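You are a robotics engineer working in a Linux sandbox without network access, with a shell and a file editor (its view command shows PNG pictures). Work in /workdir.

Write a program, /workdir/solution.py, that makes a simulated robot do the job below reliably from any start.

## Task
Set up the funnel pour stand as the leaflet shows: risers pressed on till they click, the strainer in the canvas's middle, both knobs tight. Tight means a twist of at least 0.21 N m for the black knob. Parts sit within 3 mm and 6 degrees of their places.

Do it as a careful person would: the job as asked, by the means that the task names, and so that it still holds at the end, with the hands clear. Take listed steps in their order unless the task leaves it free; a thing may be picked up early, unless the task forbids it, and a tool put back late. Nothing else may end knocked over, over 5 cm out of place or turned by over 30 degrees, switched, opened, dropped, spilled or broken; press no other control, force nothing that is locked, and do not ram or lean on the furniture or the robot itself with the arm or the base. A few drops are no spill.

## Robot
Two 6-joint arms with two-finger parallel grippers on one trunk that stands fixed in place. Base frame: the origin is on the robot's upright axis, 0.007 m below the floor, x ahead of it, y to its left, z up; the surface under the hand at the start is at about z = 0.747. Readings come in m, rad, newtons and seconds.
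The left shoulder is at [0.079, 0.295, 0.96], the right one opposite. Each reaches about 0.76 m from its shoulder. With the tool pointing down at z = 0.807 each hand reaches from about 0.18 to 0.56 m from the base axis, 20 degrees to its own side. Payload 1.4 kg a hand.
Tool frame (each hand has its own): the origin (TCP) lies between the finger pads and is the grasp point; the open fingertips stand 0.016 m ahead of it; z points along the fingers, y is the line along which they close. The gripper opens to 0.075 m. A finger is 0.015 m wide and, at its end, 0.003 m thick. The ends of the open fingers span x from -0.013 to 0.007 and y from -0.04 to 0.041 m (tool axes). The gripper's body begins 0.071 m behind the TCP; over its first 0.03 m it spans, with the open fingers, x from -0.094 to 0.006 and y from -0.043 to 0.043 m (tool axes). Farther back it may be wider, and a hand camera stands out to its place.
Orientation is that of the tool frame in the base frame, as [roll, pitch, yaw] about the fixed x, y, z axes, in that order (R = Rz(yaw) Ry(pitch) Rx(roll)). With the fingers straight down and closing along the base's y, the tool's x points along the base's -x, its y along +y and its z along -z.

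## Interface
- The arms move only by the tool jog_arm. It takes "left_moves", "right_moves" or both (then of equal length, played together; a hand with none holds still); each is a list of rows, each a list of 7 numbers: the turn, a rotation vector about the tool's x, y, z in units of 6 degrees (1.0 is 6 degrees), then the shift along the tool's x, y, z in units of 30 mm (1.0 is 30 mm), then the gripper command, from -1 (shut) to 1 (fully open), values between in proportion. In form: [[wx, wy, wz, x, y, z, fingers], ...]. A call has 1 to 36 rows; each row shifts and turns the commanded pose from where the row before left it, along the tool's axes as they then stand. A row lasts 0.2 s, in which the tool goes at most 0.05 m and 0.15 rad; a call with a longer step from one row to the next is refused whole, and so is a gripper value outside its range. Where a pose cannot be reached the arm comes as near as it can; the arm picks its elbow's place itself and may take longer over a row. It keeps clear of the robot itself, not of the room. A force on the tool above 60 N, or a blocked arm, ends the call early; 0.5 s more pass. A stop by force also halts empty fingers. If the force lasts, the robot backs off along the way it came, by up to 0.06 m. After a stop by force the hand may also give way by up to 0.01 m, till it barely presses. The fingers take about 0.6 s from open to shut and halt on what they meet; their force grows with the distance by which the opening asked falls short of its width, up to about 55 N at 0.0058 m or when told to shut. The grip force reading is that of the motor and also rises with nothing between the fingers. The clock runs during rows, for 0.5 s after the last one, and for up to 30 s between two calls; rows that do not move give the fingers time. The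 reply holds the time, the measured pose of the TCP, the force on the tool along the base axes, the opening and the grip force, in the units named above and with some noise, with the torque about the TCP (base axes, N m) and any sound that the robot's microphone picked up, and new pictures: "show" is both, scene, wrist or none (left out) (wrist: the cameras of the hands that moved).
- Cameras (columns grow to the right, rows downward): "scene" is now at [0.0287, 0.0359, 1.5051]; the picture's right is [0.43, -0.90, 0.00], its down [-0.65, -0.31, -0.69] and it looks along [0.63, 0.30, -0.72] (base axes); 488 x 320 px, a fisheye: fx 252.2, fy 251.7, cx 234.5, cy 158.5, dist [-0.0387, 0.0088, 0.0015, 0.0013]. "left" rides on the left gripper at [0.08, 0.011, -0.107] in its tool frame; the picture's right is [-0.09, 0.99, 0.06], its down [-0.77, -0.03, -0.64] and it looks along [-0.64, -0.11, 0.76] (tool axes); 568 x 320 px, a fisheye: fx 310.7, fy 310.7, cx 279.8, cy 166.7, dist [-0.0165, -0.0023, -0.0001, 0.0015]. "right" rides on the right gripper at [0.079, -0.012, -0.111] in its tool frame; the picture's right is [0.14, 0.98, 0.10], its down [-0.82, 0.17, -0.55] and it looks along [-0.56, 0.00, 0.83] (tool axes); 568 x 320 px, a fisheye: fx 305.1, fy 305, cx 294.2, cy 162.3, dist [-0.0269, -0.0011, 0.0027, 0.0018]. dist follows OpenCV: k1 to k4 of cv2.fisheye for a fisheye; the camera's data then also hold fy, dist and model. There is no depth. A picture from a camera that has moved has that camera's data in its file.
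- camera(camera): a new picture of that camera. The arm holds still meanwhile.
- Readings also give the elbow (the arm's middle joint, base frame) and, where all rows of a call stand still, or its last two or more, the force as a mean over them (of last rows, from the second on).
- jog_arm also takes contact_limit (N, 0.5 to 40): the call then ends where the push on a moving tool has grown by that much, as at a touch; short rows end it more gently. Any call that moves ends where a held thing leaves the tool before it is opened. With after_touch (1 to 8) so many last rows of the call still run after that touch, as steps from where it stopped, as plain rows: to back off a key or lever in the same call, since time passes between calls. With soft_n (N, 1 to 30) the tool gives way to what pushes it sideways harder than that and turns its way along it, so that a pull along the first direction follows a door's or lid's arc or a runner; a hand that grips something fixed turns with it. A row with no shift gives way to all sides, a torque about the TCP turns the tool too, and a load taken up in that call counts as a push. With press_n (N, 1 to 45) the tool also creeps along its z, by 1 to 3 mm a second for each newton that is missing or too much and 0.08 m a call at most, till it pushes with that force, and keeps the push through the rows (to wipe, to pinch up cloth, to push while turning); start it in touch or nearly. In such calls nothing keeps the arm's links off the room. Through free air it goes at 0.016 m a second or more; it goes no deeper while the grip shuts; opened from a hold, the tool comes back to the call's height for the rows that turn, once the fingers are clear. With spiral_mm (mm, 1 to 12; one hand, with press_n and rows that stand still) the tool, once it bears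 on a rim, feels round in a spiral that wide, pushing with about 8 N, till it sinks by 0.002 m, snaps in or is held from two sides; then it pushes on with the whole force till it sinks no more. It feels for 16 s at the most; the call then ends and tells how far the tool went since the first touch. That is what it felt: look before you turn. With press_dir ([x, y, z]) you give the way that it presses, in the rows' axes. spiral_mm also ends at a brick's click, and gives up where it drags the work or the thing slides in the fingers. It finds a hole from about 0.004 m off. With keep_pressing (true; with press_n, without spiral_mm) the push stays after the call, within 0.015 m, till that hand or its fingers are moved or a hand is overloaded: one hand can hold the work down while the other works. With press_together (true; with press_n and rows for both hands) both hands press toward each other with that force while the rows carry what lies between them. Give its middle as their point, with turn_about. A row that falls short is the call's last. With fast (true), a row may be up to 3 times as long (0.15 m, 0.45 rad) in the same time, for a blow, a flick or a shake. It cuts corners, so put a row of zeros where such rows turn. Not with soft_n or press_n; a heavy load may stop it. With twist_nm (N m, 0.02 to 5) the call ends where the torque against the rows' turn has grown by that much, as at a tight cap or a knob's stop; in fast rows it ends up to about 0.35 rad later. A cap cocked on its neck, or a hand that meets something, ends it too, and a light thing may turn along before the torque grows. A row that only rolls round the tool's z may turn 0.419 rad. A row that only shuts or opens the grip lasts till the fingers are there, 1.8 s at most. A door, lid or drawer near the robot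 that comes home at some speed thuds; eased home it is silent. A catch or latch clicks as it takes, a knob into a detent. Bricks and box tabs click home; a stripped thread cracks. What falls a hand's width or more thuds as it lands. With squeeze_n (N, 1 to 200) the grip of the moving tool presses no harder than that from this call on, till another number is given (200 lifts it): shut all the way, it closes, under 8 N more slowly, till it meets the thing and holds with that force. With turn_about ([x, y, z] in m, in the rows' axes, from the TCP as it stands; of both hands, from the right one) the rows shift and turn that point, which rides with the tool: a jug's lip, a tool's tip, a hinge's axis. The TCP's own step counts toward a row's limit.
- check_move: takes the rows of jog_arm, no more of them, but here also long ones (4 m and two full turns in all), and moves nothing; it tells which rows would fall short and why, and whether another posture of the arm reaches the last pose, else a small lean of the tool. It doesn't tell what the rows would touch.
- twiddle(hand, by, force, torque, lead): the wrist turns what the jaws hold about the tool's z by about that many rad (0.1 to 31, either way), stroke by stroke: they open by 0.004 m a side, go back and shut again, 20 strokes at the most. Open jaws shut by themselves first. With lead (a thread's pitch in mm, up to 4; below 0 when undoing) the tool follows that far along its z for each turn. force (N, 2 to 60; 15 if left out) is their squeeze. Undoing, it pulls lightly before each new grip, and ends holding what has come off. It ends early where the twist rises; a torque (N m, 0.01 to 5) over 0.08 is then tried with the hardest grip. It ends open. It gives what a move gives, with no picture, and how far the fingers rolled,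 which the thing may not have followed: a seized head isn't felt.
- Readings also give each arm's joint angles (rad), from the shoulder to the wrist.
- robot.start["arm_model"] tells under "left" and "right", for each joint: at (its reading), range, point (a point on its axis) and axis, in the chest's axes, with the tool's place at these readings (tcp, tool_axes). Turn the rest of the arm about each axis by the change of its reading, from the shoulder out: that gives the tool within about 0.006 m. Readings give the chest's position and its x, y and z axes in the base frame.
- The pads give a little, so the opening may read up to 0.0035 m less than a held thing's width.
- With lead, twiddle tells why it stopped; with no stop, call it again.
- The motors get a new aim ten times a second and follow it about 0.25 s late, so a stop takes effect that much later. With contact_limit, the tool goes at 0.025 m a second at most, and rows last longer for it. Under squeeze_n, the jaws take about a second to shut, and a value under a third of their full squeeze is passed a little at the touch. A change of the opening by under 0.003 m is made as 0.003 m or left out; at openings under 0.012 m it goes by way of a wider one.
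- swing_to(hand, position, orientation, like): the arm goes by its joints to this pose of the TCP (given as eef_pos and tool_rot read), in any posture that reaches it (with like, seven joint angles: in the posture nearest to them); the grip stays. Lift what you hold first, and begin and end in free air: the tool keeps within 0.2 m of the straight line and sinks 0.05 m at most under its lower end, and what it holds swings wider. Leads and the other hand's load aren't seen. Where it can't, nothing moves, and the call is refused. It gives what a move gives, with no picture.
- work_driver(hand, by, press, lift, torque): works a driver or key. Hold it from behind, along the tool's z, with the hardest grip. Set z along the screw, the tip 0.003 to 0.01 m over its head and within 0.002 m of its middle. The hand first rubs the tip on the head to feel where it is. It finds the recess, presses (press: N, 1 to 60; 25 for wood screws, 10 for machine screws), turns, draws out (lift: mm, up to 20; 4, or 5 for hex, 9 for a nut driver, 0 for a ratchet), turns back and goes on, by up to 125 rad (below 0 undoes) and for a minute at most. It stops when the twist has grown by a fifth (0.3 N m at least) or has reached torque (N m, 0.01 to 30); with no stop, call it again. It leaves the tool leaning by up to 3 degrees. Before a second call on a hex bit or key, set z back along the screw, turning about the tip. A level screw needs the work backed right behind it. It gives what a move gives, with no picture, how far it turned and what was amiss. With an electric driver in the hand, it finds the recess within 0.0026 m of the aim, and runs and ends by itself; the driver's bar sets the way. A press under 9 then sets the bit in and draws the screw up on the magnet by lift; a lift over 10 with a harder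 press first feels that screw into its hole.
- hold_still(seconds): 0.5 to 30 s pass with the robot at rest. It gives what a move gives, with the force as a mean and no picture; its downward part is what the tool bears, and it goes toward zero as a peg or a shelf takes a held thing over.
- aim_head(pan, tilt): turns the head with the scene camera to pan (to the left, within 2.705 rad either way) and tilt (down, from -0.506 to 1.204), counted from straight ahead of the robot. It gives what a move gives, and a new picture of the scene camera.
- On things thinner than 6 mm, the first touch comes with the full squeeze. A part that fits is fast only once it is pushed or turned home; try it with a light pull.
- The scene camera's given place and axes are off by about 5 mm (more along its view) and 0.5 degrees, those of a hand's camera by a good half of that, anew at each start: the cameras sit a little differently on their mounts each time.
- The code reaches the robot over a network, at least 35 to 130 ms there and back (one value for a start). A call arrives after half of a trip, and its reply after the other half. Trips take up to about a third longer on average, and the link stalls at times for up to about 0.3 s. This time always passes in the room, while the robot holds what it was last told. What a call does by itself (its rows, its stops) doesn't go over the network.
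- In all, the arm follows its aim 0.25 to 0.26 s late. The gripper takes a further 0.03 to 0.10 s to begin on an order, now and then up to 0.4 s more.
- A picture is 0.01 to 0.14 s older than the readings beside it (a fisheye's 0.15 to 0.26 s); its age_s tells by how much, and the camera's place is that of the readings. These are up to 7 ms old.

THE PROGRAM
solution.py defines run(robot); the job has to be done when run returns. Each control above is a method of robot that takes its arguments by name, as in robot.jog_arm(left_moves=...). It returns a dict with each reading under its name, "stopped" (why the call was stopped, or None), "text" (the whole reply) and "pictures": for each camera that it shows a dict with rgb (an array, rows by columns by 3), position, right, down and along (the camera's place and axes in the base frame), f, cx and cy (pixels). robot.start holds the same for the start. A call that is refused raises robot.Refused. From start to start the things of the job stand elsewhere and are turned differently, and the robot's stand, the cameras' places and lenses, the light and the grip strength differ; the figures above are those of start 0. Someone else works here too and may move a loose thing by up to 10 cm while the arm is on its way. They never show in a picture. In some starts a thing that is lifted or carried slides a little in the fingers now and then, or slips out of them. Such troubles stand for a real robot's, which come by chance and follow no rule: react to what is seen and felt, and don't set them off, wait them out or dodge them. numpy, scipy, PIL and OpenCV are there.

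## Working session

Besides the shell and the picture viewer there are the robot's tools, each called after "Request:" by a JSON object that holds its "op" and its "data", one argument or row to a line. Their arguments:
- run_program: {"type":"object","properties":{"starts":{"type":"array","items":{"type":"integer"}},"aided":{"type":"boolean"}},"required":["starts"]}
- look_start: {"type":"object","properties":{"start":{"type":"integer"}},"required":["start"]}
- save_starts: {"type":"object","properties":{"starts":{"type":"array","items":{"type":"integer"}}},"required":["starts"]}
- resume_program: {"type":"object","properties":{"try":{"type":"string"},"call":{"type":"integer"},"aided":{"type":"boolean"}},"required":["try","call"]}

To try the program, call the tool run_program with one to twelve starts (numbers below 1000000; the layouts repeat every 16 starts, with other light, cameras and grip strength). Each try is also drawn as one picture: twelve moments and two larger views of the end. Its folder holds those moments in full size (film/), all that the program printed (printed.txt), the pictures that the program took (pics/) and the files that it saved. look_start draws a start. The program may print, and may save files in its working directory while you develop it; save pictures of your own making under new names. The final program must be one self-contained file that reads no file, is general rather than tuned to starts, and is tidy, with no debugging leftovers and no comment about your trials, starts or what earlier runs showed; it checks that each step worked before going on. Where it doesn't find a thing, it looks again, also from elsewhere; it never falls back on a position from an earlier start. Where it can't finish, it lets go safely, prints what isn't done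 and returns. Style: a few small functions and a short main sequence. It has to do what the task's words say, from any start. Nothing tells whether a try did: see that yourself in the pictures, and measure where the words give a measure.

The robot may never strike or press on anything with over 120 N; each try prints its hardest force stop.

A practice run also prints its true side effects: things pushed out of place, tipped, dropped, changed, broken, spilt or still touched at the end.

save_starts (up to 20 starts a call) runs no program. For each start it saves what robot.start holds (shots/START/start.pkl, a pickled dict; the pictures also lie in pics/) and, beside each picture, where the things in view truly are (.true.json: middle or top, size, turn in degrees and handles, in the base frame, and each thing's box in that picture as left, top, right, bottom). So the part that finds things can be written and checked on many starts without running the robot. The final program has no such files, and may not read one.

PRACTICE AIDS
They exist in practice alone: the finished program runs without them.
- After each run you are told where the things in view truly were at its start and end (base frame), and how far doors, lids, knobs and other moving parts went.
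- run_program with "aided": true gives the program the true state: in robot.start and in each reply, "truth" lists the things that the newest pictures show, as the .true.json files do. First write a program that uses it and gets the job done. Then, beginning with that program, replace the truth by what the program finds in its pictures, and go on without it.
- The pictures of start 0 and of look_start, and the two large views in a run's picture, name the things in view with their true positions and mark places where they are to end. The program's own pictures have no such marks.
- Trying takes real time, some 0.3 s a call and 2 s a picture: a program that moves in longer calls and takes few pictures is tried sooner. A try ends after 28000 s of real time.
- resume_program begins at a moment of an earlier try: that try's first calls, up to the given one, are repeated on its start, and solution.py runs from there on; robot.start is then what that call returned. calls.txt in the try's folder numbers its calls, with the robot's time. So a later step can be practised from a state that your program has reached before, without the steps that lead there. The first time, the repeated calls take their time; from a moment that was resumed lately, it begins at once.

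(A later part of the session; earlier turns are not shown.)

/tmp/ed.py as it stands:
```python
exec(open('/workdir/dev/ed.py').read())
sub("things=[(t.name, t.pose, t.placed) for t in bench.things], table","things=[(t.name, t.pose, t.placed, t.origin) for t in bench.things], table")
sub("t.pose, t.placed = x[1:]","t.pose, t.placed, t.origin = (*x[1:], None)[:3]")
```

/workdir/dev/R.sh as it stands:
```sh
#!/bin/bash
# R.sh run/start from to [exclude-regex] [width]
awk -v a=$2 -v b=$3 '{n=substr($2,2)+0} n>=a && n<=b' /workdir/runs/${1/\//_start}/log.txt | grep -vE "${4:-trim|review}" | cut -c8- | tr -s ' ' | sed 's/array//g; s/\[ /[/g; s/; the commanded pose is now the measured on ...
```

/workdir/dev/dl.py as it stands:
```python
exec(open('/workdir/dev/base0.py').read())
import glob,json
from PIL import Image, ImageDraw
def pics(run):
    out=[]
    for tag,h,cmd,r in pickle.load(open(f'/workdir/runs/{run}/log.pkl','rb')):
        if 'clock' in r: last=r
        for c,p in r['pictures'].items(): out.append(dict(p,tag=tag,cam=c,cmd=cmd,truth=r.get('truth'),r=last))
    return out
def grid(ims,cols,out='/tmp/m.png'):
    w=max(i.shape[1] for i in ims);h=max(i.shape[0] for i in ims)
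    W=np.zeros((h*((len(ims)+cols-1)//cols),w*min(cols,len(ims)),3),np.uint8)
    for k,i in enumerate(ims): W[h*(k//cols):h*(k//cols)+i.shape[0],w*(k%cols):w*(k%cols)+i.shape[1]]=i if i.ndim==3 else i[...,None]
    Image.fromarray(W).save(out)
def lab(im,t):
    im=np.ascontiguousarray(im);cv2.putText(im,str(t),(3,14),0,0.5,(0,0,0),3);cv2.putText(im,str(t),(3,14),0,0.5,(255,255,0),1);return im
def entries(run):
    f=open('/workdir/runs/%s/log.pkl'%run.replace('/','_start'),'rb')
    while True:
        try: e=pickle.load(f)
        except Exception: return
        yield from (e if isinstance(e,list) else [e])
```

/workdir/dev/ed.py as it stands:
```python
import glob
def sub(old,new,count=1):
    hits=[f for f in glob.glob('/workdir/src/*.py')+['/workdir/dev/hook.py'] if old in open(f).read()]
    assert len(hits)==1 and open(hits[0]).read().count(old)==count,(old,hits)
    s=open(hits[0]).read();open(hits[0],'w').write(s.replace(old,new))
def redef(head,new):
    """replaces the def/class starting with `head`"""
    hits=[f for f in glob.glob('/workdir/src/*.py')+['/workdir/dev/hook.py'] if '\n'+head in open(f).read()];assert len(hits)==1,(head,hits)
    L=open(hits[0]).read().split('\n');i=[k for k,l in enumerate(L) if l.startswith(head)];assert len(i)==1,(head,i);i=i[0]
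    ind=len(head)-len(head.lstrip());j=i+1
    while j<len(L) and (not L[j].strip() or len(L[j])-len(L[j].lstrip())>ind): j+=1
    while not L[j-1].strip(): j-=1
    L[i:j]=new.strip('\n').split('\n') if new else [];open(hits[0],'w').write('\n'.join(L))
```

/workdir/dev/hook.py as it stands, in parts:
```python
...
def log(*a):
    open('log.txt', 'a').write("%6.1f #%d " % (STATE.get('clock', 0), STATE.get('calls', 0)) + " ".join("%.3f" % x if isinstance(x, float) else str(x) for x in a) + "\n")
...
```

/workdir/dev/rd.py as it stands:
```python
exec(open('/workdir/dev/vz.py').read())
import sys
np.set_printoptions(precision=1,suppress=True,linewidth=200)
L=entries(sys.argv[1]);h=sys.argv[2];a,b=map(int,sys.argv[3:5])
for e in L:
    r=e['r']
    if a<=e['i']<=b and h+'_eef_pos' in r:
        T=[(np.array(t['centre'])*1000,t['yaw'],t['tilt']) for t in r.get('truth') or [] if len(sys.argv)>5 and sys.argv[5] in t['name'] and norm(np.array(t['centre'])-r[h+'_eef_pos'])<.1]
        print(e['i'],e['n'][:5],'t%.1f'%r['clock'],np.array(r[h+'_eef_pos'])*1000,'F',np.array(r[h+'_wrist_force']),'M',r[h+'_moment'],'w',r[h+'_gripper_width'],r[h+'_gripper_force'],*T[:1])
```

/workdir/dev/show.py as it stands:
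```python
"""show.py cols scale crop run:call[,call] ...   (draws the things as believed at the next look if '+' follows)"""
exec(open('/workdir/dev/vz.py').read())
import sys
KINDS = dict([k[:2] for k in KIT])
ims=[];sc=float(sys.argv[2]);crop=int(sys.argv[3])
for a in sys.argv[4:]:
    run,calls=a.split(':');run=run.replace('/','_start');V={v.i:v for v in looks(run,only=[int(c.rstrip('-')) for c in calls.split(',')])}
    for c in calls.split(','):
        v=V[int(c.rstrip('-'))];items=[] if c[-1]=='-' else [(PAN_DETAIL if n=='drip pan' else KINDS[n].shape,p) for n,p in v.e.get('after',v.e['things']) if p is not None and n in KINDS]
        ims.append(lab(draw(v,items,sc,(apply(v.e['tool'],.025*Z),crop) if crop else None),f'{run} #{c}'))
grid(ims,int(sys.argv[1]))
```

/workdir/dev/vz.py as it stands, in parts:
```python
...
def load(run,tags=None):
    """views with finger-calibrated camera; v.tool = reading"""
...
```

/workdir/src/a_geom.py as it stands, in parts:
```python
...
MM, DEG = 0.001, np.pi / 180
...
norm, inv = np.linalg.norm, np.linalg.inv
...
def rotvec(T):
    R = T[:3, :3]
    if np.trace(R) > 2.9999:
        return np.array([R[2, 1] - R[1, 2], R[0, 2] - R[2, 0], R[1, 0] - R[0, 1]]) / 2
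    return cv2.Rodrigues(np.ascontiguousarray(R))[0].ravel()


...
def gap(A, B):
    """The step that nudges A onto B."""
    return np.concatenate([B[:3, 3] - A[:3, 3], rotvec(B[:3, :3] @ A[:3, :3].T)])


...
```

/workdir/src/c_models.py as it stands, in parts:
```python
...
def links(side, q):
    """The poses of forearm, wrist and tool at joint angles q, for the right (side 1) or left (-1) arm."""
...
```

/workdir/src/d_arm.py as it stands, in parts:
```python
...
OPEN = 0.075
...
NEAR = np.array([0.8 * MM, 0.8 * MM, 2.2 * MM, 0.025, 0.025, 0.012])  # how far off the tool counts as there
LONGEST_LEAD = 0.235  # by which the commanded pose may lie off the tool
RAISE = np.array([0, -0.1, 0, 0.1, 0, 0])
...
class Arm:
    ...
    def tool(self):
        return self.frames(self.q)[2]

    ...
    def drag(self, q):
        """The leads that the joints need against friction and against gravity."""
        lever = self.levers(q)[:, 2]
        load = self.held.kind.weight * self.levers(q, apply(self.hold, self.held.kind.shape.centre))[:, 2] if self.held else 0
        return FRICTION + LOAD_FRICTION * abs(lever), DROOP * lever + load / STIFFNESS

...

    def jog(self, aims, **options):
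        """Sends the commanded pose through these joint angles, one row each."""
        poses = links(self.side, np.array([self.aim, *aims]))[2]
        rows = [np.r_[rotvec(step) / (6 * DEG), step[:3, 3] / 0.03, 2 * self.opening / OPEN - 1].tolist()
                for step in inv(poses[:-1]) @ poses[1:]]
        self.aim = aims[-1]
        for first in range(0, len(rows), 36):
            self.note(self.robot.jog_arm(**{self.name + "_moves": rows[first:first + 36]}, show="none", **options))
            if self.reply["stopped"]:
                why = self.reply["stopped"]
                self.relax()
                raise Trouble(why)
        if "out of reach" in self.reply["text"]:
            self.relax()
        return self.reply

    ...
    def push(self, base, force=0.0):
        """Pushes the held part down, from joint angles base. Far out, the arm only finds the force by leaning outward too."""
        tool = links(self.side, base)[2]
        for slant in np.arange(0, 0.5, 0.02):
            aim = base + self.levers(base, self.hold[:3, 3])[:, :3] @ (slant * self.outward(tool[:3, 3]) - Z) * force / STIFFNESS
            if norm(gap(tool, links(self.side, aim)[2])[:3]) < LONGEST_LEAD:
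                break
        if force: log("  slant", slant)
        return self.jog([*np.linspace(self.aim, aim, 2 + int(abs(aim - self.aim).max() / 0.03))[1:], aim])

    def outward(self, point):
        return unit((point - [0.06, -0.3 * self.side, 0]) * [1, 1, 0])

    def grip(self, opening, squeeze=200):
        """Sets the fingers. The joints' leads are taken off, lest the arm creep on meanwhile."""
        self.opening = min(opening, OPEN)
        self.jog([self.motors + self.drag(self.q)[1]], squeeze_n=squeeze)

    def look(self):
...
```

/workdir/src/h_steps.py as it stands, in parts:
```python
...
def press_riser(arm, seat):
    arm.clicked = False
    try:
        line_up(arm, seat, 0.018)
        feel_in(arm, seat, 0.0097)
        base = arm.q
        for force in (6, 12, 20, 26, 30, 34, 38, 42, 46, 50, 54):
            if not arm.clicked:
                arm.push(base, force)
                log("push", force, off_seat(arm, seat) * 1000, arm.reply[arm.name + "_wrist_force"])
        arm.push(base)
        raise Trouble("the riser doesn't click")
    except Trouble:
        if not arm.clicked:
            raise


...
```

```bash
cd /workdir && python3 - <<'E'
exec(open('dev/ed.py').read())
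sub("""        tool = links(self.side, base)[2]
        for slant""","""        for slant""")
sub("self.outward(tool[:3, 3])","self.outward(self.reading[:3, 3])")
sub("norm(gap(tool, links(self.side, aim)[2])[:3])","norm(gap(self.reading, links(self.side, aim)[2])[:3])")
sub("LONGEST_LEAD = 0.235","LONGEST_LEAD = 0.228")
sub("(6, 12, 20, 26, 30, 34, 38, 42, 46, 50, 54)","(6, 12, 20, 28, 34, 40, 45, 50, 54)")
E
dev/R.sh 052/6 1279 1675 "trim|review|anchor|side|hold|cross" 170 | head -80
```

```text
#1279 check bridge 0.577 0.588 2.584 [-0. -0.9 -1.2 6.6 -2.2 9.5] TRUE [0. 0. 133.] tilt 0 yaw 0 ERR [0.2 -0.7 4.2]
#1279 DONE bridge TRUE [0. 0. 133.] tilt 0 yaw 0 ERR [-0. 0. 1.5]
#1279 SNAP bridge
#1282 locate knob 0.604 (([1.6, 1.8, 0.3]), ([0., 0., 1.]))
#1282 plan knob take [0. 7.2] put [13.9 1.1] total 7.338 spot 1 arm 0 grip 9 0.000 [-0. -0. -1.] [0. 0. -1.] [0.4 0. 0.8]
#1287 refit knob 0.632 [-7.7 -0.4 -7.1 -1.7 -0.3 4.2]
#1290 refit knob 0.646 [0. 0.8 -0.6 -1.4 0.5 -0. ]
#1298 table -2.067 -5.677
#1299 at grasp [0.3 -0.5 -0.5 -3.9 3.8 -0.9]
#1300 gripped 0.029 0.029
#1302 plan knob take [0. inf] put [13.9 1.1] total 7.338 spot 1 arm 0 grip 16 0.000 [-0. -0. -1.] [-0. 0. -1.] [0.4 0. 0.8]
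#1320 locate knob 0.613 (([-3.2, 0.8, 4. ]), ([0., -0., 1.]))
#1320 plan knob take [0. 0.] put [13.9 1.1] total 1.336 spot 0 arm 1 grip 6 0.242 [0. -0.4 -0.9] [0.3 -0.2 -0.9] [0.5 0.1 0.9]
#1325 refit knob 0.653 [4.4 1.8 2.8 -4. 0.6 -4.9]
#1328 refit knob 0.655 [-0.7 -1. 0.2 -1.2 0.2 -6.3]
#1336 table -1.469 1.435
#1345 at grasp [1.2 -0.7 1.2 -7.1 19.7 1.5]
#1346 gripped 0.029 0.030
#1348 plan knob take [inf 0.] put [13.9 1. ] total 1.014 spot 0 arm 1 grip 16 0.000 [0.3 0.3 -0.9] [0.3 -0.2 -0.9] [0.5 0.1 0.9]
#1348 arc 9 [0.1 0.3 2.5 inf inf inf inf inf inf inf inf inf inf 5. 0.5 0.1]
#1350 watch 80 0 7.858 7.858
#1354 line [-4.1 -2.5 27.5 -19. 1.6 -2.5]
#1358 line [1.4 -1. 14.4 -3.1 -4.1 4.6]
#1369 felt [0. 0. 0.] [0.9 0.2 6.4 -5.4 12.8 1.6] TRUE [125.9 1.3 149. ] tilt 1 yaw -68 ERR [0.2 -1. 1.9]
#1376 pull 11.841 0.256 0.637 TRUE [124.6 0.6 161. ] tilt 0 yaw -157 ERR [0.2 -1.4 2.3] TRUE [-1. 0.3 140. ] tilt 3 yaw -0 ERR [1. -0.3 -5.5]
#1385 stroke [0.18, 0.12] 0.029 TRUE [124.6 0.6 149. ] tilt 0 yaw 113 ERR [1.8 -1.8 2.8]
#1393 stroke [0.18, 0.12, 0.14, 0.11] 0.029 TRUE [124. 1.8 149. ] tilt 1 yaw 23 ERR [1.5 -1.6 0.8]
#1399 regrip 0.035 TRUE [125.6 0.3 149. ] tilt 0 yaw 24 ERR [-0.2 0.1 1.6]
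#1407 stroke [0.14, 0.11, 0.13, 0.16] 0.029 TRUE [123.7 0.9 148. ] tilt 1 yaw -66 ERR [1.5 -2. 3.2]
#1415 stroke [0.13, 0.16, 0.16, 0.19] 0.029 TRUE [124.6 0.6 148. ] tilt 0 yaw -155 ERR [1.9 -1.1 4.3]
#1425 stroke [0.16, 0.19, 0.12, 0.14] 0.029 TRUE [124.9 1.5 148. ] tilt 0 yaw 114 ERR [1.8 -1.5 4.8]
#1435 stroke [0.12, 0.14, 0.15, 0.13] 0.029 TRUE [124. 1.8 147. ] tilt 1 yaw 24 ERR [0.7 -1.6 4.4]
#1443 stroke [0.15, 0.13, 0.14, 0.1] 0.029 TRUE [123.7 0.9 147. ] tilt 1 yaw -66 ERR [2.2 -1.6 4.4]
#1449 regrip 0.038 TRUE [125.6 0.3 147. ] tilt 0 yaw -66 ERR [-1.3 -0.9 1.6]
#1457 regrip 0.035 TRUE [125.6 0.3 147. ] tilt 0 yaw -66 ERR [0.1 0.2 6.5]
#1464 stroke [0.14, 0.1, 0.14, 0.11] 0.029 TRUE [124.9 1.5 147. ] tilt 0 yaw -156 ERR [0.8 -1.8 7.6]
#1470 regrip 0.039 TRUE [124.6 0.6 147. ] tilt 0 yaw -156 ERR [0.7 0.1 8.8]
#1476 regrip 0.035 TRUE [124.6 0.6 147. ] tilt 0 yaw -156 ERR [0.6 -1.6 6.2]
#1482 regrip 0.041 TRUE [124.6 0.6 147. ] tilt 0 yaw -156 ERR [0.1 -0.9 6.3]
#1489 stroke [0.14, 0.11, 0.11, 0.12] 0.029 TRUE [124.2 2.8 147. ] tilt 1 yaw 115 ERR [1.5 -1.5 7.9]
#1495 regrip 0.040 TRUE [125.6 0.3 146. ] tilt 0 yaw 115 ERR [-0.9 -0.4 7. ]
#1503 stroke [0.11, 0.12, 0.12, 0.1] 0.029 TRUE [124. 1.8 146. ] tilt 1 yaw 25 ERR [1.1 -1.3 7. ]
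#1511 stroke [0.12, 0.1, 0.12, 0.13] 0.029 TRUE [124. 1.8 146. ] tilt 1 yaw -65 ERR [1. -1.6 7.1]
#1519 stroke [0.12, 0.13, 0.16, 0.11] 0.029 TRUE [124.6 0.6 146. ] tilt 0 yaw -155 ERR [1.6 -1.1 7.9]
#1524 regrip 0.035 TRUE [125.6 0.3 145. ] tilt 0 yaw -155 ERR [-0.9 -0.3 8.6]
#1532 stroke [0.16, 0.11, 0.14, 0.16] 0.029 TRUE [124.2 2.8 145. ] tilt 1 yaw 115 ERR [1.2 -1.5 7.8]
#1539 stroke [0.14, 0.16, 0.12, 0.13] 0.029 TRUE [124.9 1.5 145. ] tilt 1 yaw 25 ERR [1.2 -1.2 8.8]
#1544 regrip 0.035 TRUE [124.6 0.6 145. ] tilt 0 yaw 25 ERR [-0.9 -1.7 7.2]
#1557 stroke [0.14, 0.12, 0.14, 0.11] 0.029 TRUE [124.2 2.8 145. ] tilt 1 yaw -65 ERR [1.2 -1.6 8. ]
#1571 stroke [0.13, 0.1, 0.1, 0.12] 0.029 TRUE [125.6 0.3 144. ] tilt 0 yaw -158 ERR [0.1 -1.6 9.8]
#1578 regrip 0.040 TRUE [124.6 0.6 144. ] tilt 0 yaw -157 ERR [0.1 -1.6 6.4]
#1584 regrip 0.035 TRUE [124.6 0.6 144. ] tilt 0 yaw -157 ERR [0.8 -0.3 8.4]
#1597 stroke [0.12, 0.13, 0.13, 0.09] 0.029 TRUE [124.6 0.6 144. ] tilt 0 yaw 113 ERR [2.5 -1. 10.7]
#1611 stroke [0.13, 0.13, 0.15, 0.15] 0.029 TRUE [125.6 0.3 143. ] tilt 0 yaw 23 ERR [1.6 -1.6 11.8]
#1616 regrip 0.040 TRUE [124.6 0.6 144. ] tilt 0 yaw 23 ERR [-0.1 -0.7 7.7]
#1624 regrip 0.040 TRUE [124.6 0.6 144. ] tilt 0 yaw 23 ERR [0.6 -1.2 6.1]
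#1637 > jog_arm stopped in row 4 (left hand): the held thing left the tool
#1645 > jog_arm stopped in row 6 (left hand): the held thing left the tool
#1656 > jog_arm stopped in row 4 (left hand): the held thing left the tool
#1665 > jog_arm stopped in row 6 (left hand): the held thing left the tool
#1675 survey drip pan 0.302 [0.5 0.3 0.8] [-0. 0. 1.]
#1675 cpu 207.848
```

```bash
cd /workdir && python3 - <<'E'
exec(open('dev/ed.py').read())
sub('''    def jog(self, aims, **options):
        """Sends the commanded pose through these joint angles, one row each."""
        poses = links(self.side, np.array([self.aim, *aims]))[2]
        rows = [np.r_[rotvec(step) / (6 * DEG), step[:3, 3] / 0.03, 2 * self.opening / OPEN - 1].tolist()
                for step in inv(poses[:-1]) @ poses[1:]]
        self.aim = aims[-1]
''','''    def jog(self, aims, openings=None, **options):
        """Sends the commanded pose through these joint angles, one row each."""
        poses, openings = links(self.side, np.array([self.aim, *aims]))[2], openings or [self.opening] * len(aims)
        rows = [np.r_[rotvec(step) / (6 * DEG), step[:3, 3] / 0.03, 2 * opening / OPEN - 1].round(9).tolist()
                for step, opening in zip(inv(poses[:-1]) @ poses[1:], openings)]
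        self.aim, self.opening = aims[-1], openings[-1]
''')
sub('''        self.opening = min(opening, OPEN)
        self.jog([self.motors + self.drag(self.q)[1]], squeeze_n=squeeze)
''','''        self.jog([self.motors + self.drag(self.q)[1]] * 2, [self.opening, min(opening, OPEN)], squeeze_n=squeeze)
''')
E
dev/R.sh 052/7 459 750 "trim|review|hold" 200 | head -70; for s in 0 6 10 11 15; do grep -E "down|hooked|check canvas" runs/052_start$s/log.txt | cut -c8-200 | tr -s ' '; done
```

```text
#459 DONE riser TRUE [-42.7 -41.6 8.5] tilt 0 yaw -123 ERR [0.7 -0.4 -0. ]
#459 SNAP riser
#464 locate canvas 0.657 (([1.7, -1.1, -2.6]), ([-0., -0., 1.]))
#464 plan canvas take [22.9 13.1] put [27.2 27.2] total 40.669 spot 0 arm 1 grip 15 13.485 [0.9 -0. -0.5] [0.9 0.2 -0.5] [0.5 -0.1 0.8]
#468 refit canvas 0.629 [1.9 -5.3 0.1 3.7 -8. 14.7]
#471 refit canvas 0.645 [1.3 -1.5 0. 1.8 -3.6 7.6]
#474 at grasp [0.5 0.5 -0.4 0.9 -2.2 0.3]
#475 gripped 0.017 0.027
#477 plan canvas take [inf 0.] put [27.2 27.2] total 27.173 spot 0 arm 1 grip 30 0.000 [0.7 0. -0.7] [0.9 0.2 -0.5] [0.5 -0.1 0.8]
#479 watch 20 2 4.908 5.760
#482 anchor 0.514 [0.8 -3.5 -0.2 -1.6 -0.2 1.7]
#482 side 0.668 [-3.1 -3. 3.5 0.2 -17.3 3.3]
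#482 cross [9.3 1.3 77.3] [-0.7 0.3 -0.7] 0.000 TRUE [6.8 8.9 73.5] tilt 32 yaw 175 ERR [2.5 -3. 2.4]
#483 anchor 0.530 [3.8 4.2 -1.9 -7.1 -9.4 16. ]
#483 cross [12.6 -2.8 79.1] [0.5 0.7 -0.6] 0.934 TRUE [6.8 8.9 73.5] tilt 32 yaw 175 ERR [2.7 -3.3 2.2]
#483 line [9.4 -9. 12.6 -48.9 -20.4 -54.8]
#493 anchor 0.526 [0.7 -3.2 -3. 0.3 -0.7 1.8]
#493 side 0.673 [-0.3 0. 3.6 -0.5 9.6 0.3]
#493 cross [-1.1 13. 84.2] [-0.7 0.3 -0.7] 0.000 TRUE [-3.1 21. 81.5] tilt 29 yaw 178 ERR [2. -3.7 1.6]
#494 anchor 0.503 [3. 3.9 -2.5 -9.8 -4.8 5.2]
#494 cross [3.6 9.6 86.7] [0.4 0.7 -0.5] 0.634 TRUE [-3.1 21. 81.5] tilt 29 yaw 178 ERR [3.4 -4.5 2.8]
#494 line [0.4 2.3 20.9 2.6 -0.1 -1. ]
#503 down TRUE [-3.2 20. 65.5] tilt 30 yaw 179 ERR [3.6 -4.5 2.4]
#509 hooked 0.033 TRUE [-1.4 8.4 53.5] tilt 13 yaw 180 ERR [6.6 -13.8 -10.9] 0.021 [-10.8 3.9 -28.8]
#517 anchor 0.558 [3.1 2.3 1. -2. 4.2 3.6]
#517 check canvas 0.247 0.577 8.274 [6.3 3.5 1.1 17.2 2.3 -7.3] TRUE [-1.6 7.4 50.5] tilt 9 yaw 179 ERR [3.4 -11.1 -11. ]
#517 plan canvas take [12.2 11.9] put [27.1 27. ] total 38.977 spot 0 arm 1 grip 25 11.929 [0.9 0.2 -0.4] [0.9 0.2 -0.4] [0.5 -0.1 0.8]
#522 refit canvas 0.388 [9.7 -5.7 0. -16.2 15.5 12. ]
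#525 refit canvas 0.382 [-0.6 0.6 -0.8 -7.1 -4.4 -0.6]
#536 at grasp [-0.4 -12.3 1.5 11.4 -9.1 11. ]
#537 gripped 0.017 0.022
#539 plan canvas take [inf 0.] put [26.9 26.8] total 26.806 spot 0 arm 1 grip 30 0.000 [0.8 0.1 -0.6] [0.9 0.2 -0.4] [0.5 -0.1 0.8]
#541 watch 27 2 3.639 5.234
#544 anchor 0.530 [-0.4 -1.8 -1.2 -0.2 0.6 2. ]
#544 side 0.617 [4. -2.2 10.9 7.4 -47.7 5.9]
#544 cross [-0.4 11.5 74.1] [-0.6 0.1 -0.8] 0.000 TRUE [-1.1 15.5 72.5] tilt 27 yaw 175 ERR [0.7 -0.1 0.7]
#545 anchor 0.497 [7.5 10.2 -5.5 -4.9 -6.3 -2.3]
#545 cross [6.2 3.2 79.3] [0.5 0.7 -0.5] 3.061 TRUE [-1.1 15.5 72.5] tilt 27 yaw 175 ERR [1.9 -0.6 2. ]
#545 line [0.7 3.2 14.9 -35.1 -20.7 -72.8]
#548 anchor 0.512 [8.1 6.3 -4.4 -0.1 -0.9 -3.5]
#548 side 0.626 [6.8 -3. 11.5 6.6 2. 5.6]
#548 cross [-2. 7.8 73.1] [-0.6 0.1 -0.8] 0.000 TRUE [-2.6 12.7 73.5] tilt 26 yaw 179 ERR [0.5 -1.2 -1.2]
#549 anchor 0.484 [6.7 10.5 -6.6 -9.2 -2.4 -3.9]
#549 cross [7.9 -0.7 79.7] [0.4 0.8 -0.5] 4.058 TRUE [-2.8 11.8 73.5] tilt 26 yaw 179 ERR [3. -0.7 1.6]
#549 line [0.2 -0.5 15.4 -11.9 -8.5 0.8]
#552 down TRUE [-0.3 14.3 60.5] tilt 25 yaw 179 ERR [1.4 -2.1 1.9]
#558 hooked 0.031 TRUE [-3.9 0.8 50.5] tilt 8 yaw 179 ERR [2. -10.3 -15.8] 0.021 [-2.9 -1.2 -19. ]
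#566 anchor 0.565 [6.5 8.9 0.6 -0.2 1.3 -3.4]
#566 check canvas 0.175 0.576 6.025 [-0.1 4.3 2.4 5.3 -5.7 -13.7] TRUE [-3.9 0.8 50.5] tilt 8 yaw 179 ERR [11.4 -8.9 -7.6]
#566 plan canvas take [12.6 12.5] put [27.2 27.1] total 39.662 spot 0 arm 1 grip 15 12.545 [0.9 0.2 -0.4] [0.9 0.2 -0.4] [0.5 -0.1 0.8]
#571 refit canvas 0.395 [8.5 -6.8 17.7 -14.3 15. 104.8]
#574 refit canvas 0.414 [-7.1 7.4 1.4 -1.2 -1.6 -9.1]
#585 at grasp [-3.9 7.8 -2.4 -32.6 -10.2 -16.4]
#586 gripped 0.017 0.022
#588 plan canvas take [inf 0.] put [27.2 27.1] total 27.201 spot 0 arm 1 grip 30 0.000 [0.1 -0.9 -0.3] [0.8 0.2 -0.5] [0.5 -0.1 0.8]
#590 watch 20 0 5.555 5.555
#593 anchor 0.528 [1.6 -0.9 -1.9 1.8 -0.7 -5.8]
#593 side 0.641 [-8. 0.2 2.4 -5.2 -105.2 1.7]
#593 cross [12.4 7.2 97.4] [-0.6 0.5 -0.7] 0.000 TRUE [8.5 17.7 89.5] tilt 30 yaw 173 ERR [3.8 -6.1 6.8]
#594 anchor 0.517 [1.6 -1.8 2.2 -6.9 -6. 7.9]
#594 cross [6.4 7. 94.8] [0.5 0.7 -0.5] 0.332 TRUE [8.5 17.7 89.5] tilt 30 yaw 173 ERR [0.6 -3.7 2.7]
#594 line [9.2 -0.3 28.9 -11.3 -67.2 -97.9]
#601 anchor 0.471 [2.1 -1.7 -1.5 -0.4 -0.5 10.5]
#601 side 0.614 [-10. -2.3 2.2 -7.4 -28.7 1.7]
#601 cross [8.2 9.5 75.3] [-0.5 0.5 -0.7] 0.000 TRUE [6.2 16.1 72.5] tilt 29 yaw 177 ERR [2.1 -2.4 1.7]
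#602 anchor 0.499 [4.7 4. -3. -3.1 -8.2 3.2]
#602 cross [10.3 4.8 78.2] [0.4 0.8 -0.5] 0.541 TRUE [6.2 16.1 72.5] tilt 29 yaw 177 ERR [2.7 -3.1 2.3]
#602 line [8.8 -1.1 11.4 9.3 -19.5 -44. ]
#612 anchor 0.452 [2.9 -8.8 -2.5 0.8 0.1 -3.5]
#612 side 0.621 [-8.9 -3. 3.2 -3.7 15.6 2. ]
#760 down TRUE [-0.7 15. 63.5] tilt 31 yaw 179 ERR [ 0.5 -0.6 1.4]
#766 hooked 0.031 TRUE [ 1. -0. 40.5] tilt 3 yaw 179 ERR [ 1. -13.1 -23.4] 0.026 [-3.5 1.8 -6.5]
#774 check canvas 0.620 0.678 2.598 [ -0.8 -0.9 -1.7 -5.2 -6.6 -10.9] TRUE [ 1. -1. 37.5] tilt 0 yaw 179 ERR [ 0.6 -6.3 5.5]
#798 down TRUE [-2.8 21.8 66.5] tilt 36 yaw 179 ERR [ 2.7 -4.2 1.8]
#804 hooked 0.032 TRUE [-0.2 6.3 43.5] tilt 5 yaw -180 ERR [ 6.1 -19.5 -25.5] 0.025 [-7.6 3. -9.7]
#812 check canvas 0.309 0.545 7.447 [ 1.9 0.8 3.5 -19.5 34.3 -10.6] TRUE [-0.2 6.3 43.5] tilt 5 yaw -180 ERR [ 2.6 -10.3 -1.2]
#835 down TRUE [-2.4 19.6 66.5] tilt 35 yaw -179 ERR [ 2.4 -2.5 0.9]
#841 hooked 0.032 TRUE [ 0.3 1. 38.5] tilt 0 yaw 179 ERR [ 0.9 -20.8 -26.9] 0.032 [-1.1 1.7 -4.1]
#849 check canvas 0.598 0.697 3.656 [ 0.6 0.5 -1.9 -3. -5. -18.4] TRUE [ 0.3 1. 38.5] tilt 0 yaw 179 ERR [ 2.5 0.7 -0.8]
#541 down TRUE [ 2.2 13.9 59.5] tilt 23 yaw -180 ERR [-3.4 -3.2 1.8]
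#547 hooked 0.032 TRUE [ 4. 4.2 43.5] tilt 5 yaw -176 ERR [ -5.7 -12.7 -17.5] 0.024 [ -4.2 -2.4 -11.1]
#555 check canvas 0.190 0.524 14.777 [ 6.1 -2. 0.3 -23.7 46.3 65.7] TRUE [ 3.3 5.4 42.5] tilt 5 yaw -176 ERR [-4.5 -7.2 -1. ]
#584 down TRUE [-1.5 14.8 59.5] tilt 26 yaw 179 ERR [ 2.2 -2.4 2.5]
#590 hooked 0.033 TRUE [-1. 0.2 42.5] tilt 4 yaw 178 ERR [ 3.3 -11.8 -18.2] 0.025 [-2. 2.2 -8.8]
#598 check canvas 0.590 0.663 2.554 [ 0.2 -0.1 -1.4 0.6 -0.1 -18.6] TRUE [-0.2 -1. 38.5] tilt 0 yaw 179 ERR [ 5.1 0.6 -0.5]
#539 down TRUE [17.1 2.1 69.5] tilt 35 yaw -1 ERR [ 0.1 -1.3 -1.2]
#545 hooked 0.033 TRUE [-0. -0. 41.5] tilt 3 yaw 1 ERR [-14.6 -2.9 -26.9] 0.032 [ 1.6 5. -6.2]
#553 check canvas 0.621 0.670 3.737 [ 1.1 -0.7 -2.1 10.2 -5.5 4.4] TRUE [ 0.1 1. 38.5] tilt 0 yaw 0 ERR [1.5 1.6 0.6]
#521 down TRUE [ 1.7 19.3 66.5] tilt 34 yaw -91 ERR [-1.5 -2.7 0.4]
#527 hooked 0.033 TRUE [ 1. 0.1 41.5] tilt 3 yaw -89 ERR [ -1.5 -17.8 -27.6] 0.026 [-2.1 -0.8 -5.7]
#535 check canvas 0.618 0.641 2.906 [ 0.4 -0.3 -1.5 -9.4 -8.7 1.7] TRUE [-1.1 0.9 38.5] tilt 0 yaw -90 ERR [ 2.7 -7.3 4.9]
```

```bash
cd /workdir && python3 dev/rd.py 052/7 left 472 477 ; python3 dev/rd.py 052/7 left 500 513 canvas;python3 dev/rd.py 052/6 left 796 808 canvas; python3 dev/show.py 3 1 0 052/7:471,493,494,517,522,545,566,571,574
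```

```text
472 jog_a t822.1 [599.7 194.9 783.3] F [-6.2  2.4  4.1] M [-0.13, -0.06, -0.01] w 0.045 0.1
473 jog_a t823.5 [607.2 197.4 776.3] F [-6.4  1.5  4. ] M [-0.09, -0.12, 0.07] w 0.045 0.0
474 jog_a t824.8 [616.1 198.5 772.1] F [-6.3  1.4  4.7] M [-0.05, -0.11, 0.09] w 0.045 0.0
475 jog_a t826.1 [623.8 197.2 785.1] F [-1.3 -1.   0.1] M [0.0, -0.31, 0.0] w 0.0271 27.8
476 jog_a t827.9 [620.6 196.6 821.6] F [ 6.  -2.7 -4.6] M [0.07, -0.26, 0.05] w 0.0168 29.5
500 jog_a t862.1 [532.5 -68.2 843. ] F [-5.7 10.   2.7] M [0.03, -0.31, -0.1] w 0.0166 28.6 (array([577., -54., 814.]), 100.0, 30)
501 jog_a t863.5 [532.2 -68.1 843.2] F [-4.2  7.1  2. ] M [0.01, -0.28, 0.0] w 0.0166 28.8 (array([577., -54., 814.]), 100.0, 30)
502 jog_a t864.8 [532.3 -68.2 843.1] F [-5.4  6.6  2.8] M [0.02, -0.33, -0.01] w 0.0166 29.0 (array([577., -54., 814.]), 100.0, 30)
503 jog_a t866.2 [532.3 -68.3 843.2] F [-6.9 10.2  1.9] M [0.04, -0.35, -0.02] w 0.0166 29.0 (array([577., -54., 814.]), 100.0, 30)
504 jog_a t867.5 [532.4 -68.5 844.6] F [-5.4  7.9 -1. ] M [-0.06, -0.03, -0.04] w 0.0169 6.6 (array([576., -54., 814.]), 99.0, 30)
505 jog_a t870.0 [527.6 -71.5 842.5] F [  8.4 -11.2  -2.3] M [0.14, 0.0, -0.08] w 0.0169 6.5 (array([575., -54., 813.]), 100.0, 28)
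506 jog_a t873.8 [518.3 -76.2 832.2] F [ 1.7 -2.7  4.7] M [0.17, -0.18, -0.09] w 0.0183 8.9 (array([569., -58., 810.]), 100.0, 22)
507 jog_a t876.5 [511.8 -77.7 814.7] F [ 1.7 -3.4  5.5] M [0.12, -0.16, -0.03] w 0.0222 6.5 (array([567., -58., 802.]), 100.0, 13)
508 jog_a t879.3 [510.2 -77.8 813.4] F [ 3.9 -3.2  9.1] M [0.07, -0.04, -0.09] w 0.0215 2.6 (array([567., -58., 802.]), 100.0, 13)
509 jog_a t883.3 [510.4 -78.6 813.9] F [-0.8  3.8  7.7] M [0.14, -0.33, -0.02] w 0.0215 2.5 (array([566., -58., 802.]), 101.0, 13)
510 jog_a t884.8 [512.3 -76.8 816.6] F [ 2.1 -2.7  1.4] M [-0.01, 0.03, -0.05] w 0.0215 2.9 (array([566., -58., 802.]), 101.0, 13)
511 jog_a t886.1 [514.6 -76.2 822.5] F [-0.4  3.2 -0.5] M [-0.02, -0.08, 0.01] w 0.0354 0.0 (array([566., -58., 801.]), 101.0, 13)
512 jog_a t887.9 [477.8 -87.6 837.6] F [  6.4 -11.8  -3.4] M [-0.08, 0.11, -0.06] w 0.0355 0.1 (array([565., -58., 799.]), 100.0, 9)
513 jog_a t895.1 [ 160.1  540.7 1002.3] F [4.2 6.9 3.4] M [0.08, 0.01, -0.04] w 0.0355 0.0
798 jog_a t1362.9 [469.3 236.1 850.7] F [-1.8  1.4  3.2] M [-0.04, 0.13, 0.02] w 0.0165 27.0 (array([517., 260., 813.]), 106.0, 36)
799 jog_a t1363.7 [469.6 236.7 850.8] F [-2.   1.9 -1.3] M [0.0, 0.02, 0.0] w 0.0168 7.7 (array([517., 260., 813.]), 106.0, 36)
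800 jog_a t1366.0 [467.  233.7 843.8] F [2.8 0.2 3.8] M [0.05, 0.09, -0.13] w 0.0168 7.4 (array([516., 258., 809.]), 106.0, 33)
801 jog_a t1369.1 [458.3 231.2 831.9] F [1.1 0.1 5.6] M [0.24, -0.1, -0.12] w 0.0183 8.3 (array([512., 257., 804.]), 107.0, 26)
802 jog_a t1372.1 [446.1 227.8 810.1] F [1.5 0.3 5.1] M [0.3, -0.17, -0.02] w 0.0234 8.7 (array([507., 256., 795.]), 106.0, 13)
803 jog_a t1374.9 [439.2 223.4 796.9] F [1.8 1.  8.2] M [0.18, 0.02, -0.11] w 0.0255 5.6 (array([503., 253., 790.]), 107.0, 5)
804 jog_a t1376.6 [438.8 223.3 796.6] F [2.6 1.5 8.4] M [0.11, -0.07, -0.05] w 0.0255 5.2 (array([503., 253., 790.]), 107.0, 5)
805 jog_a t1378.0 [439.4 224.2 798.3] F [ 0.7  0.1 -0.3] M [0.12, 0.03, -0.08] w 0.0255 5.4 (array([503., 253., 790.]), 107.0, 5)
806 jog_a t1378.8 [439.2 224.1 798.2] F [-0.9  2.1 -0.3] M [0.0, -0.03, -0.04] w 0.0396 0.0 (array([503., 253., 790.]), 107.0, 5)
807 jog_a t1380.6 [408.8 212.2 820. ] F [ 3.5 -1.9 -4.9] M [-0.04, 0.01, -0.12] w 0.0396 0.0
808 jog_a t1387.2 [408.7 212.3 820. ] F [ 4.8 -1.1 -4.8] M [-0.07, 0.0, -0.13] w 0.0396 0.1
```

View /tmp/m.png

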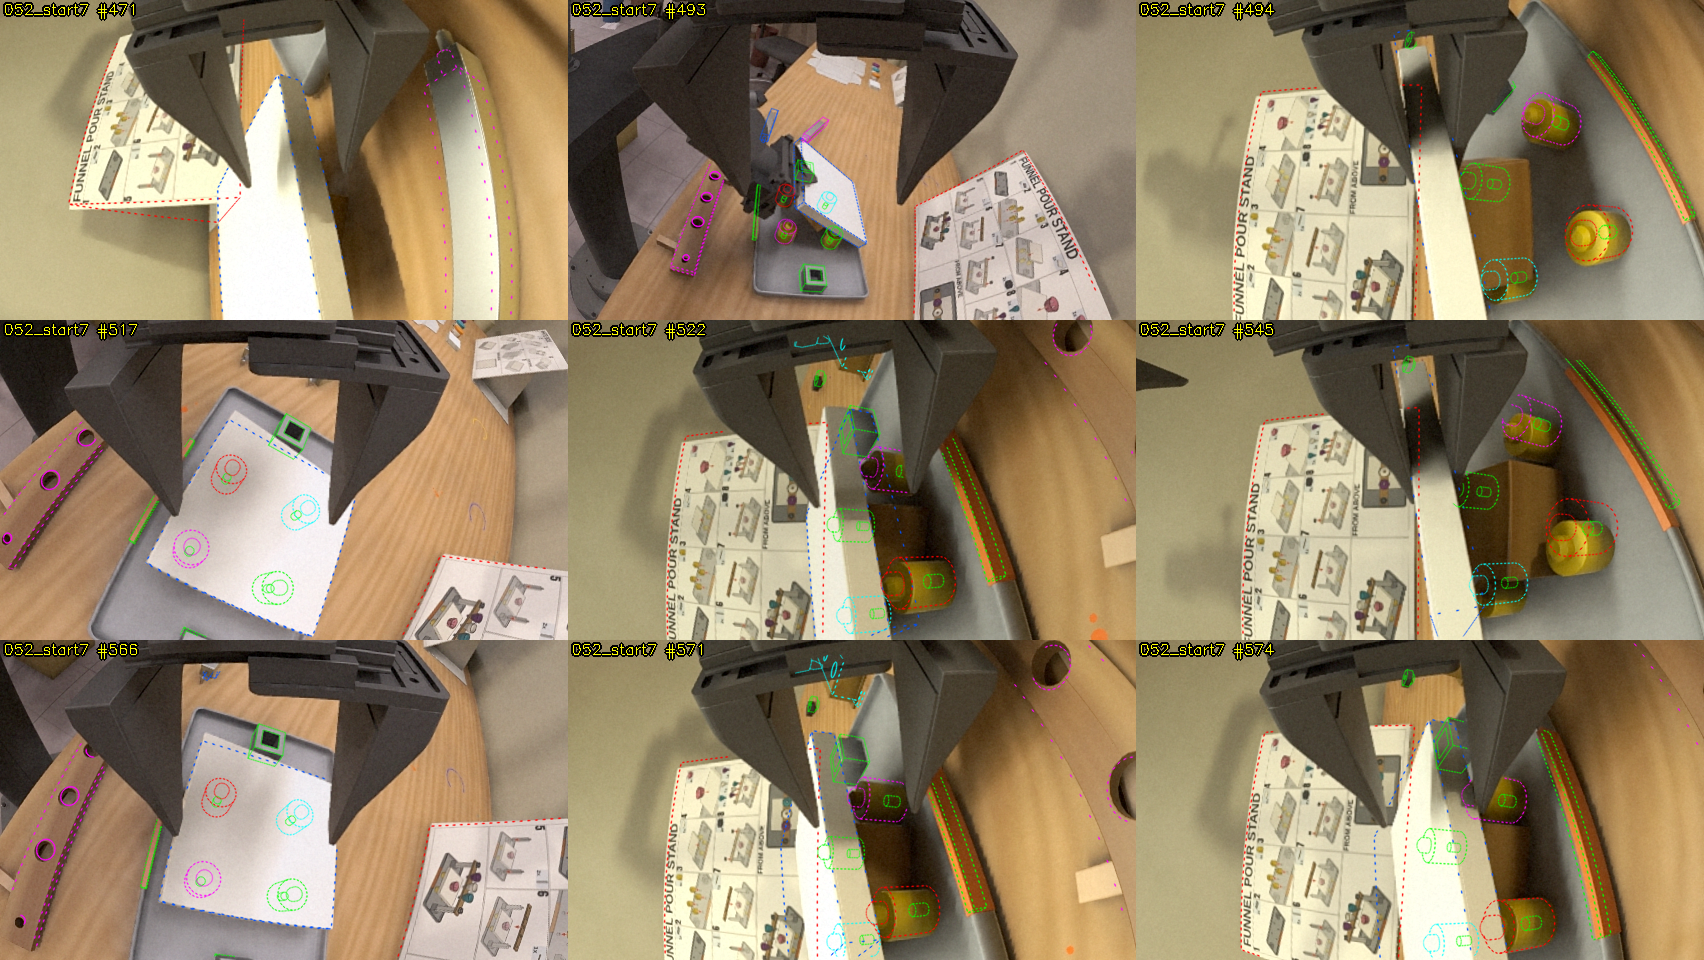

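```bash
cd /workdir && ls -d /tmp/src_bak*; grep -h -A1 "^CANVAS_EDGE" /tmp/src_bak*/c_models.py | grep "for x"; for d in runs/046_start*; do echo $d; awk '/plan canvas/{f=1} /DONE canvas/{print; exit} f' $d/log.txt | grep -E "gripped|down|hooked|check canvas|SETBACK|DONE|left the" | head -6 | cut -c8-130 | tr -s ' '; done 2>/dev/null | head -70; python3 - <<'E'
import json,glob
import numpy as np
for s in range(16):
    T={}
    for k in (s,s+16):
        for f in glob.glob(f'/workdir/shots/{k}/pics/*.true.json'):
            d=json.load(open(f));d=d if isinstance(d,list) else d['things']
            for t in d:T.setdefault(t['name'],t)
    if 'wooden rest' in T and 'primed canvas' in T:
        a,b=T['wooden rest'],T['primed canvas'];print(s,a.get('size'),(np.array(a['centre'])-b['centre']).round(3),(a['yaw']-b['yaw']+45)%90-45)
E
```

```text
/tmp/src_bak1
/tmp/src_bak2
/tmp/src_bak3
               for x, y in ((-65, -12), (-65, 0), (-65, 12)) for heading in range(-30, 31, 15) for roll in (-90, 90)]
               for x, y in ((-65, -12), (-65, 0), (-65, 12)) for heading in range(-30, 31, 15) for roll in (-90, 90)]
               for x, y in ((-58, -10), (-58, 0), (-58, 10)) for heading in range(-30, 31, 15) for roll in (-90, 90)]
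runs/046_start0
#617 gripped 0.017 0.023
#626 down TRUE [ 2.2 11. 65.5] tilt 30 yaw 88 ERR [-2.2 3.2 -1.7]
#632 > jog_arm stopped in row 3 (left hand): the held thing left the tool; the commanded pose is now the measured one
#633 SETBACK canvas stopped in row 3 (left hand): the held thing left the tool; the commanded pose is now the measured one
#661 gripped 0.017 0.022
#686 down TRUE [ 8.2 11.9 58.5] tilt 23 yaw 92 ERR [-4.3 -1.4 -0.5]
runs/046_start1
runs/046_start13
#532 gripped 0.017 0.017
#551 down TRUE [ -1. -13. 72.5] tilt 33 yaw 0 ERR [ 0.9 -4.1 -3.4]
#556 > jog_arm stopped in row 11 (right hand): the held thing left the tool; the commanded pose is now the measured one
#557 SETBACK canvas stopped in row 11 (right hand): the held thing left the tool; the commanded pose is now the measured on
#559 > jog_arm stopped in row 5 (right hand): the held thing left the tool; the commanded pose is now the measured one
#560 SETBACK canvas stopped in row 5 (right hand): the held thing left the tool; the commanded pose is now the measured one
runs/046_start3
#676 gripped 0.017 0.018
#686 down TRUE [-0.3 15. 69.5] tilt 35 yaw 88 ERR [-0.3 3. -1.5]
#691 > jog_arm stopped in row 10 (right hand): the held thing left the tool; the commanded pose is now the measured one
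#692 SETBACK canvas stopped in row 10 (right hand): the held thing left the tool; the commanded pose is now the measured on
#715 gripped 0.017 0.028
#715 SETBACK canvas the fingers missed the canvas
13 [0.07, 0.07, 0.05] [ 0.009  0.005 -0.02 ] 7.0
```

```bash
cd /workdir && cat > /tmp/t.py <<'E'
exec(open('/workdir/dev/dl.py').read())
got={}
for d in sorted(glob.glob('/workdir/runs/0[345]*_start*'),reverse=True):
    run=d.split('/')[-1];s=int(run.split('start')[1])%16
    if s in got or not glob.glob(d+'/log.pkl'): continue
    c=None
    for e in entries(run):
        if not isinstance(e,dict): break
        T={t['name']:t for t in e['r'].get('truth') or []}
        c=c or T.get('primed canvas')
        if c and 'wooden rest' in T:
            a=T['wooden rest'];got[s]=1;print(run,e['i'],(np.array(a['centre'])-c['centre']).round(3),(a['yaw']-c['yaw']+45)%90-45,a['tilt'],c['yaw']);break
E
timeout 500 python3 /tmp/t.py; python3 dev/show.py 3 2 140 052/7:483-,494-,545-
```

```text
053_start2 223 [ 0.001 -0.012 -0.02 ] 3.0 0 83.0
052_start7 43 [ 0.    0.   -0.02] -37.0 0 89.0
052_start6 3 [ 0.    0.   -0.02] 26.0 0 162.0
052_start15 3 [ 0.    0.   -0.02] -38.0 0 -98.0
052_start12 1 [ 0.    0.   -0.02] -31.0 0 110.0
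052_start11 3 [-0.006  0.003 -0.02 ] -3.0 0 -73.0
052_start10 19 [ 0.    0.   -0.02] 32.0 0 154.0
052_start0 3 [-0.012 -0.003 -0.02 ] 0.0 0 92.0
051_start4 103 [ 0.004 -0.007 -0.02 ] 13.0 0 -161.0
047_start9 44 [ 0.    0.   -0.02] 44.0 0 -156.0
047_start8 118 [ 0.006  0.001 -0.02 ] 18.0 0 61.0
047_start5 3 [-0.012 -0.006 -0.02 ] 1.0 0 164.0
047_start3 3 [ 0.008 -0.001 -0.02 ] 3.0 0 74.0
047_start14 101 [ 0.    0.   -0.02] 14.0 0 79.0
047_start13 1 [ 0.009  0.005 -0.02 ] 7.0 0 157.0
047_start1 43 [ 0.    0.   -0.02] -21.0 0 -59.0
```

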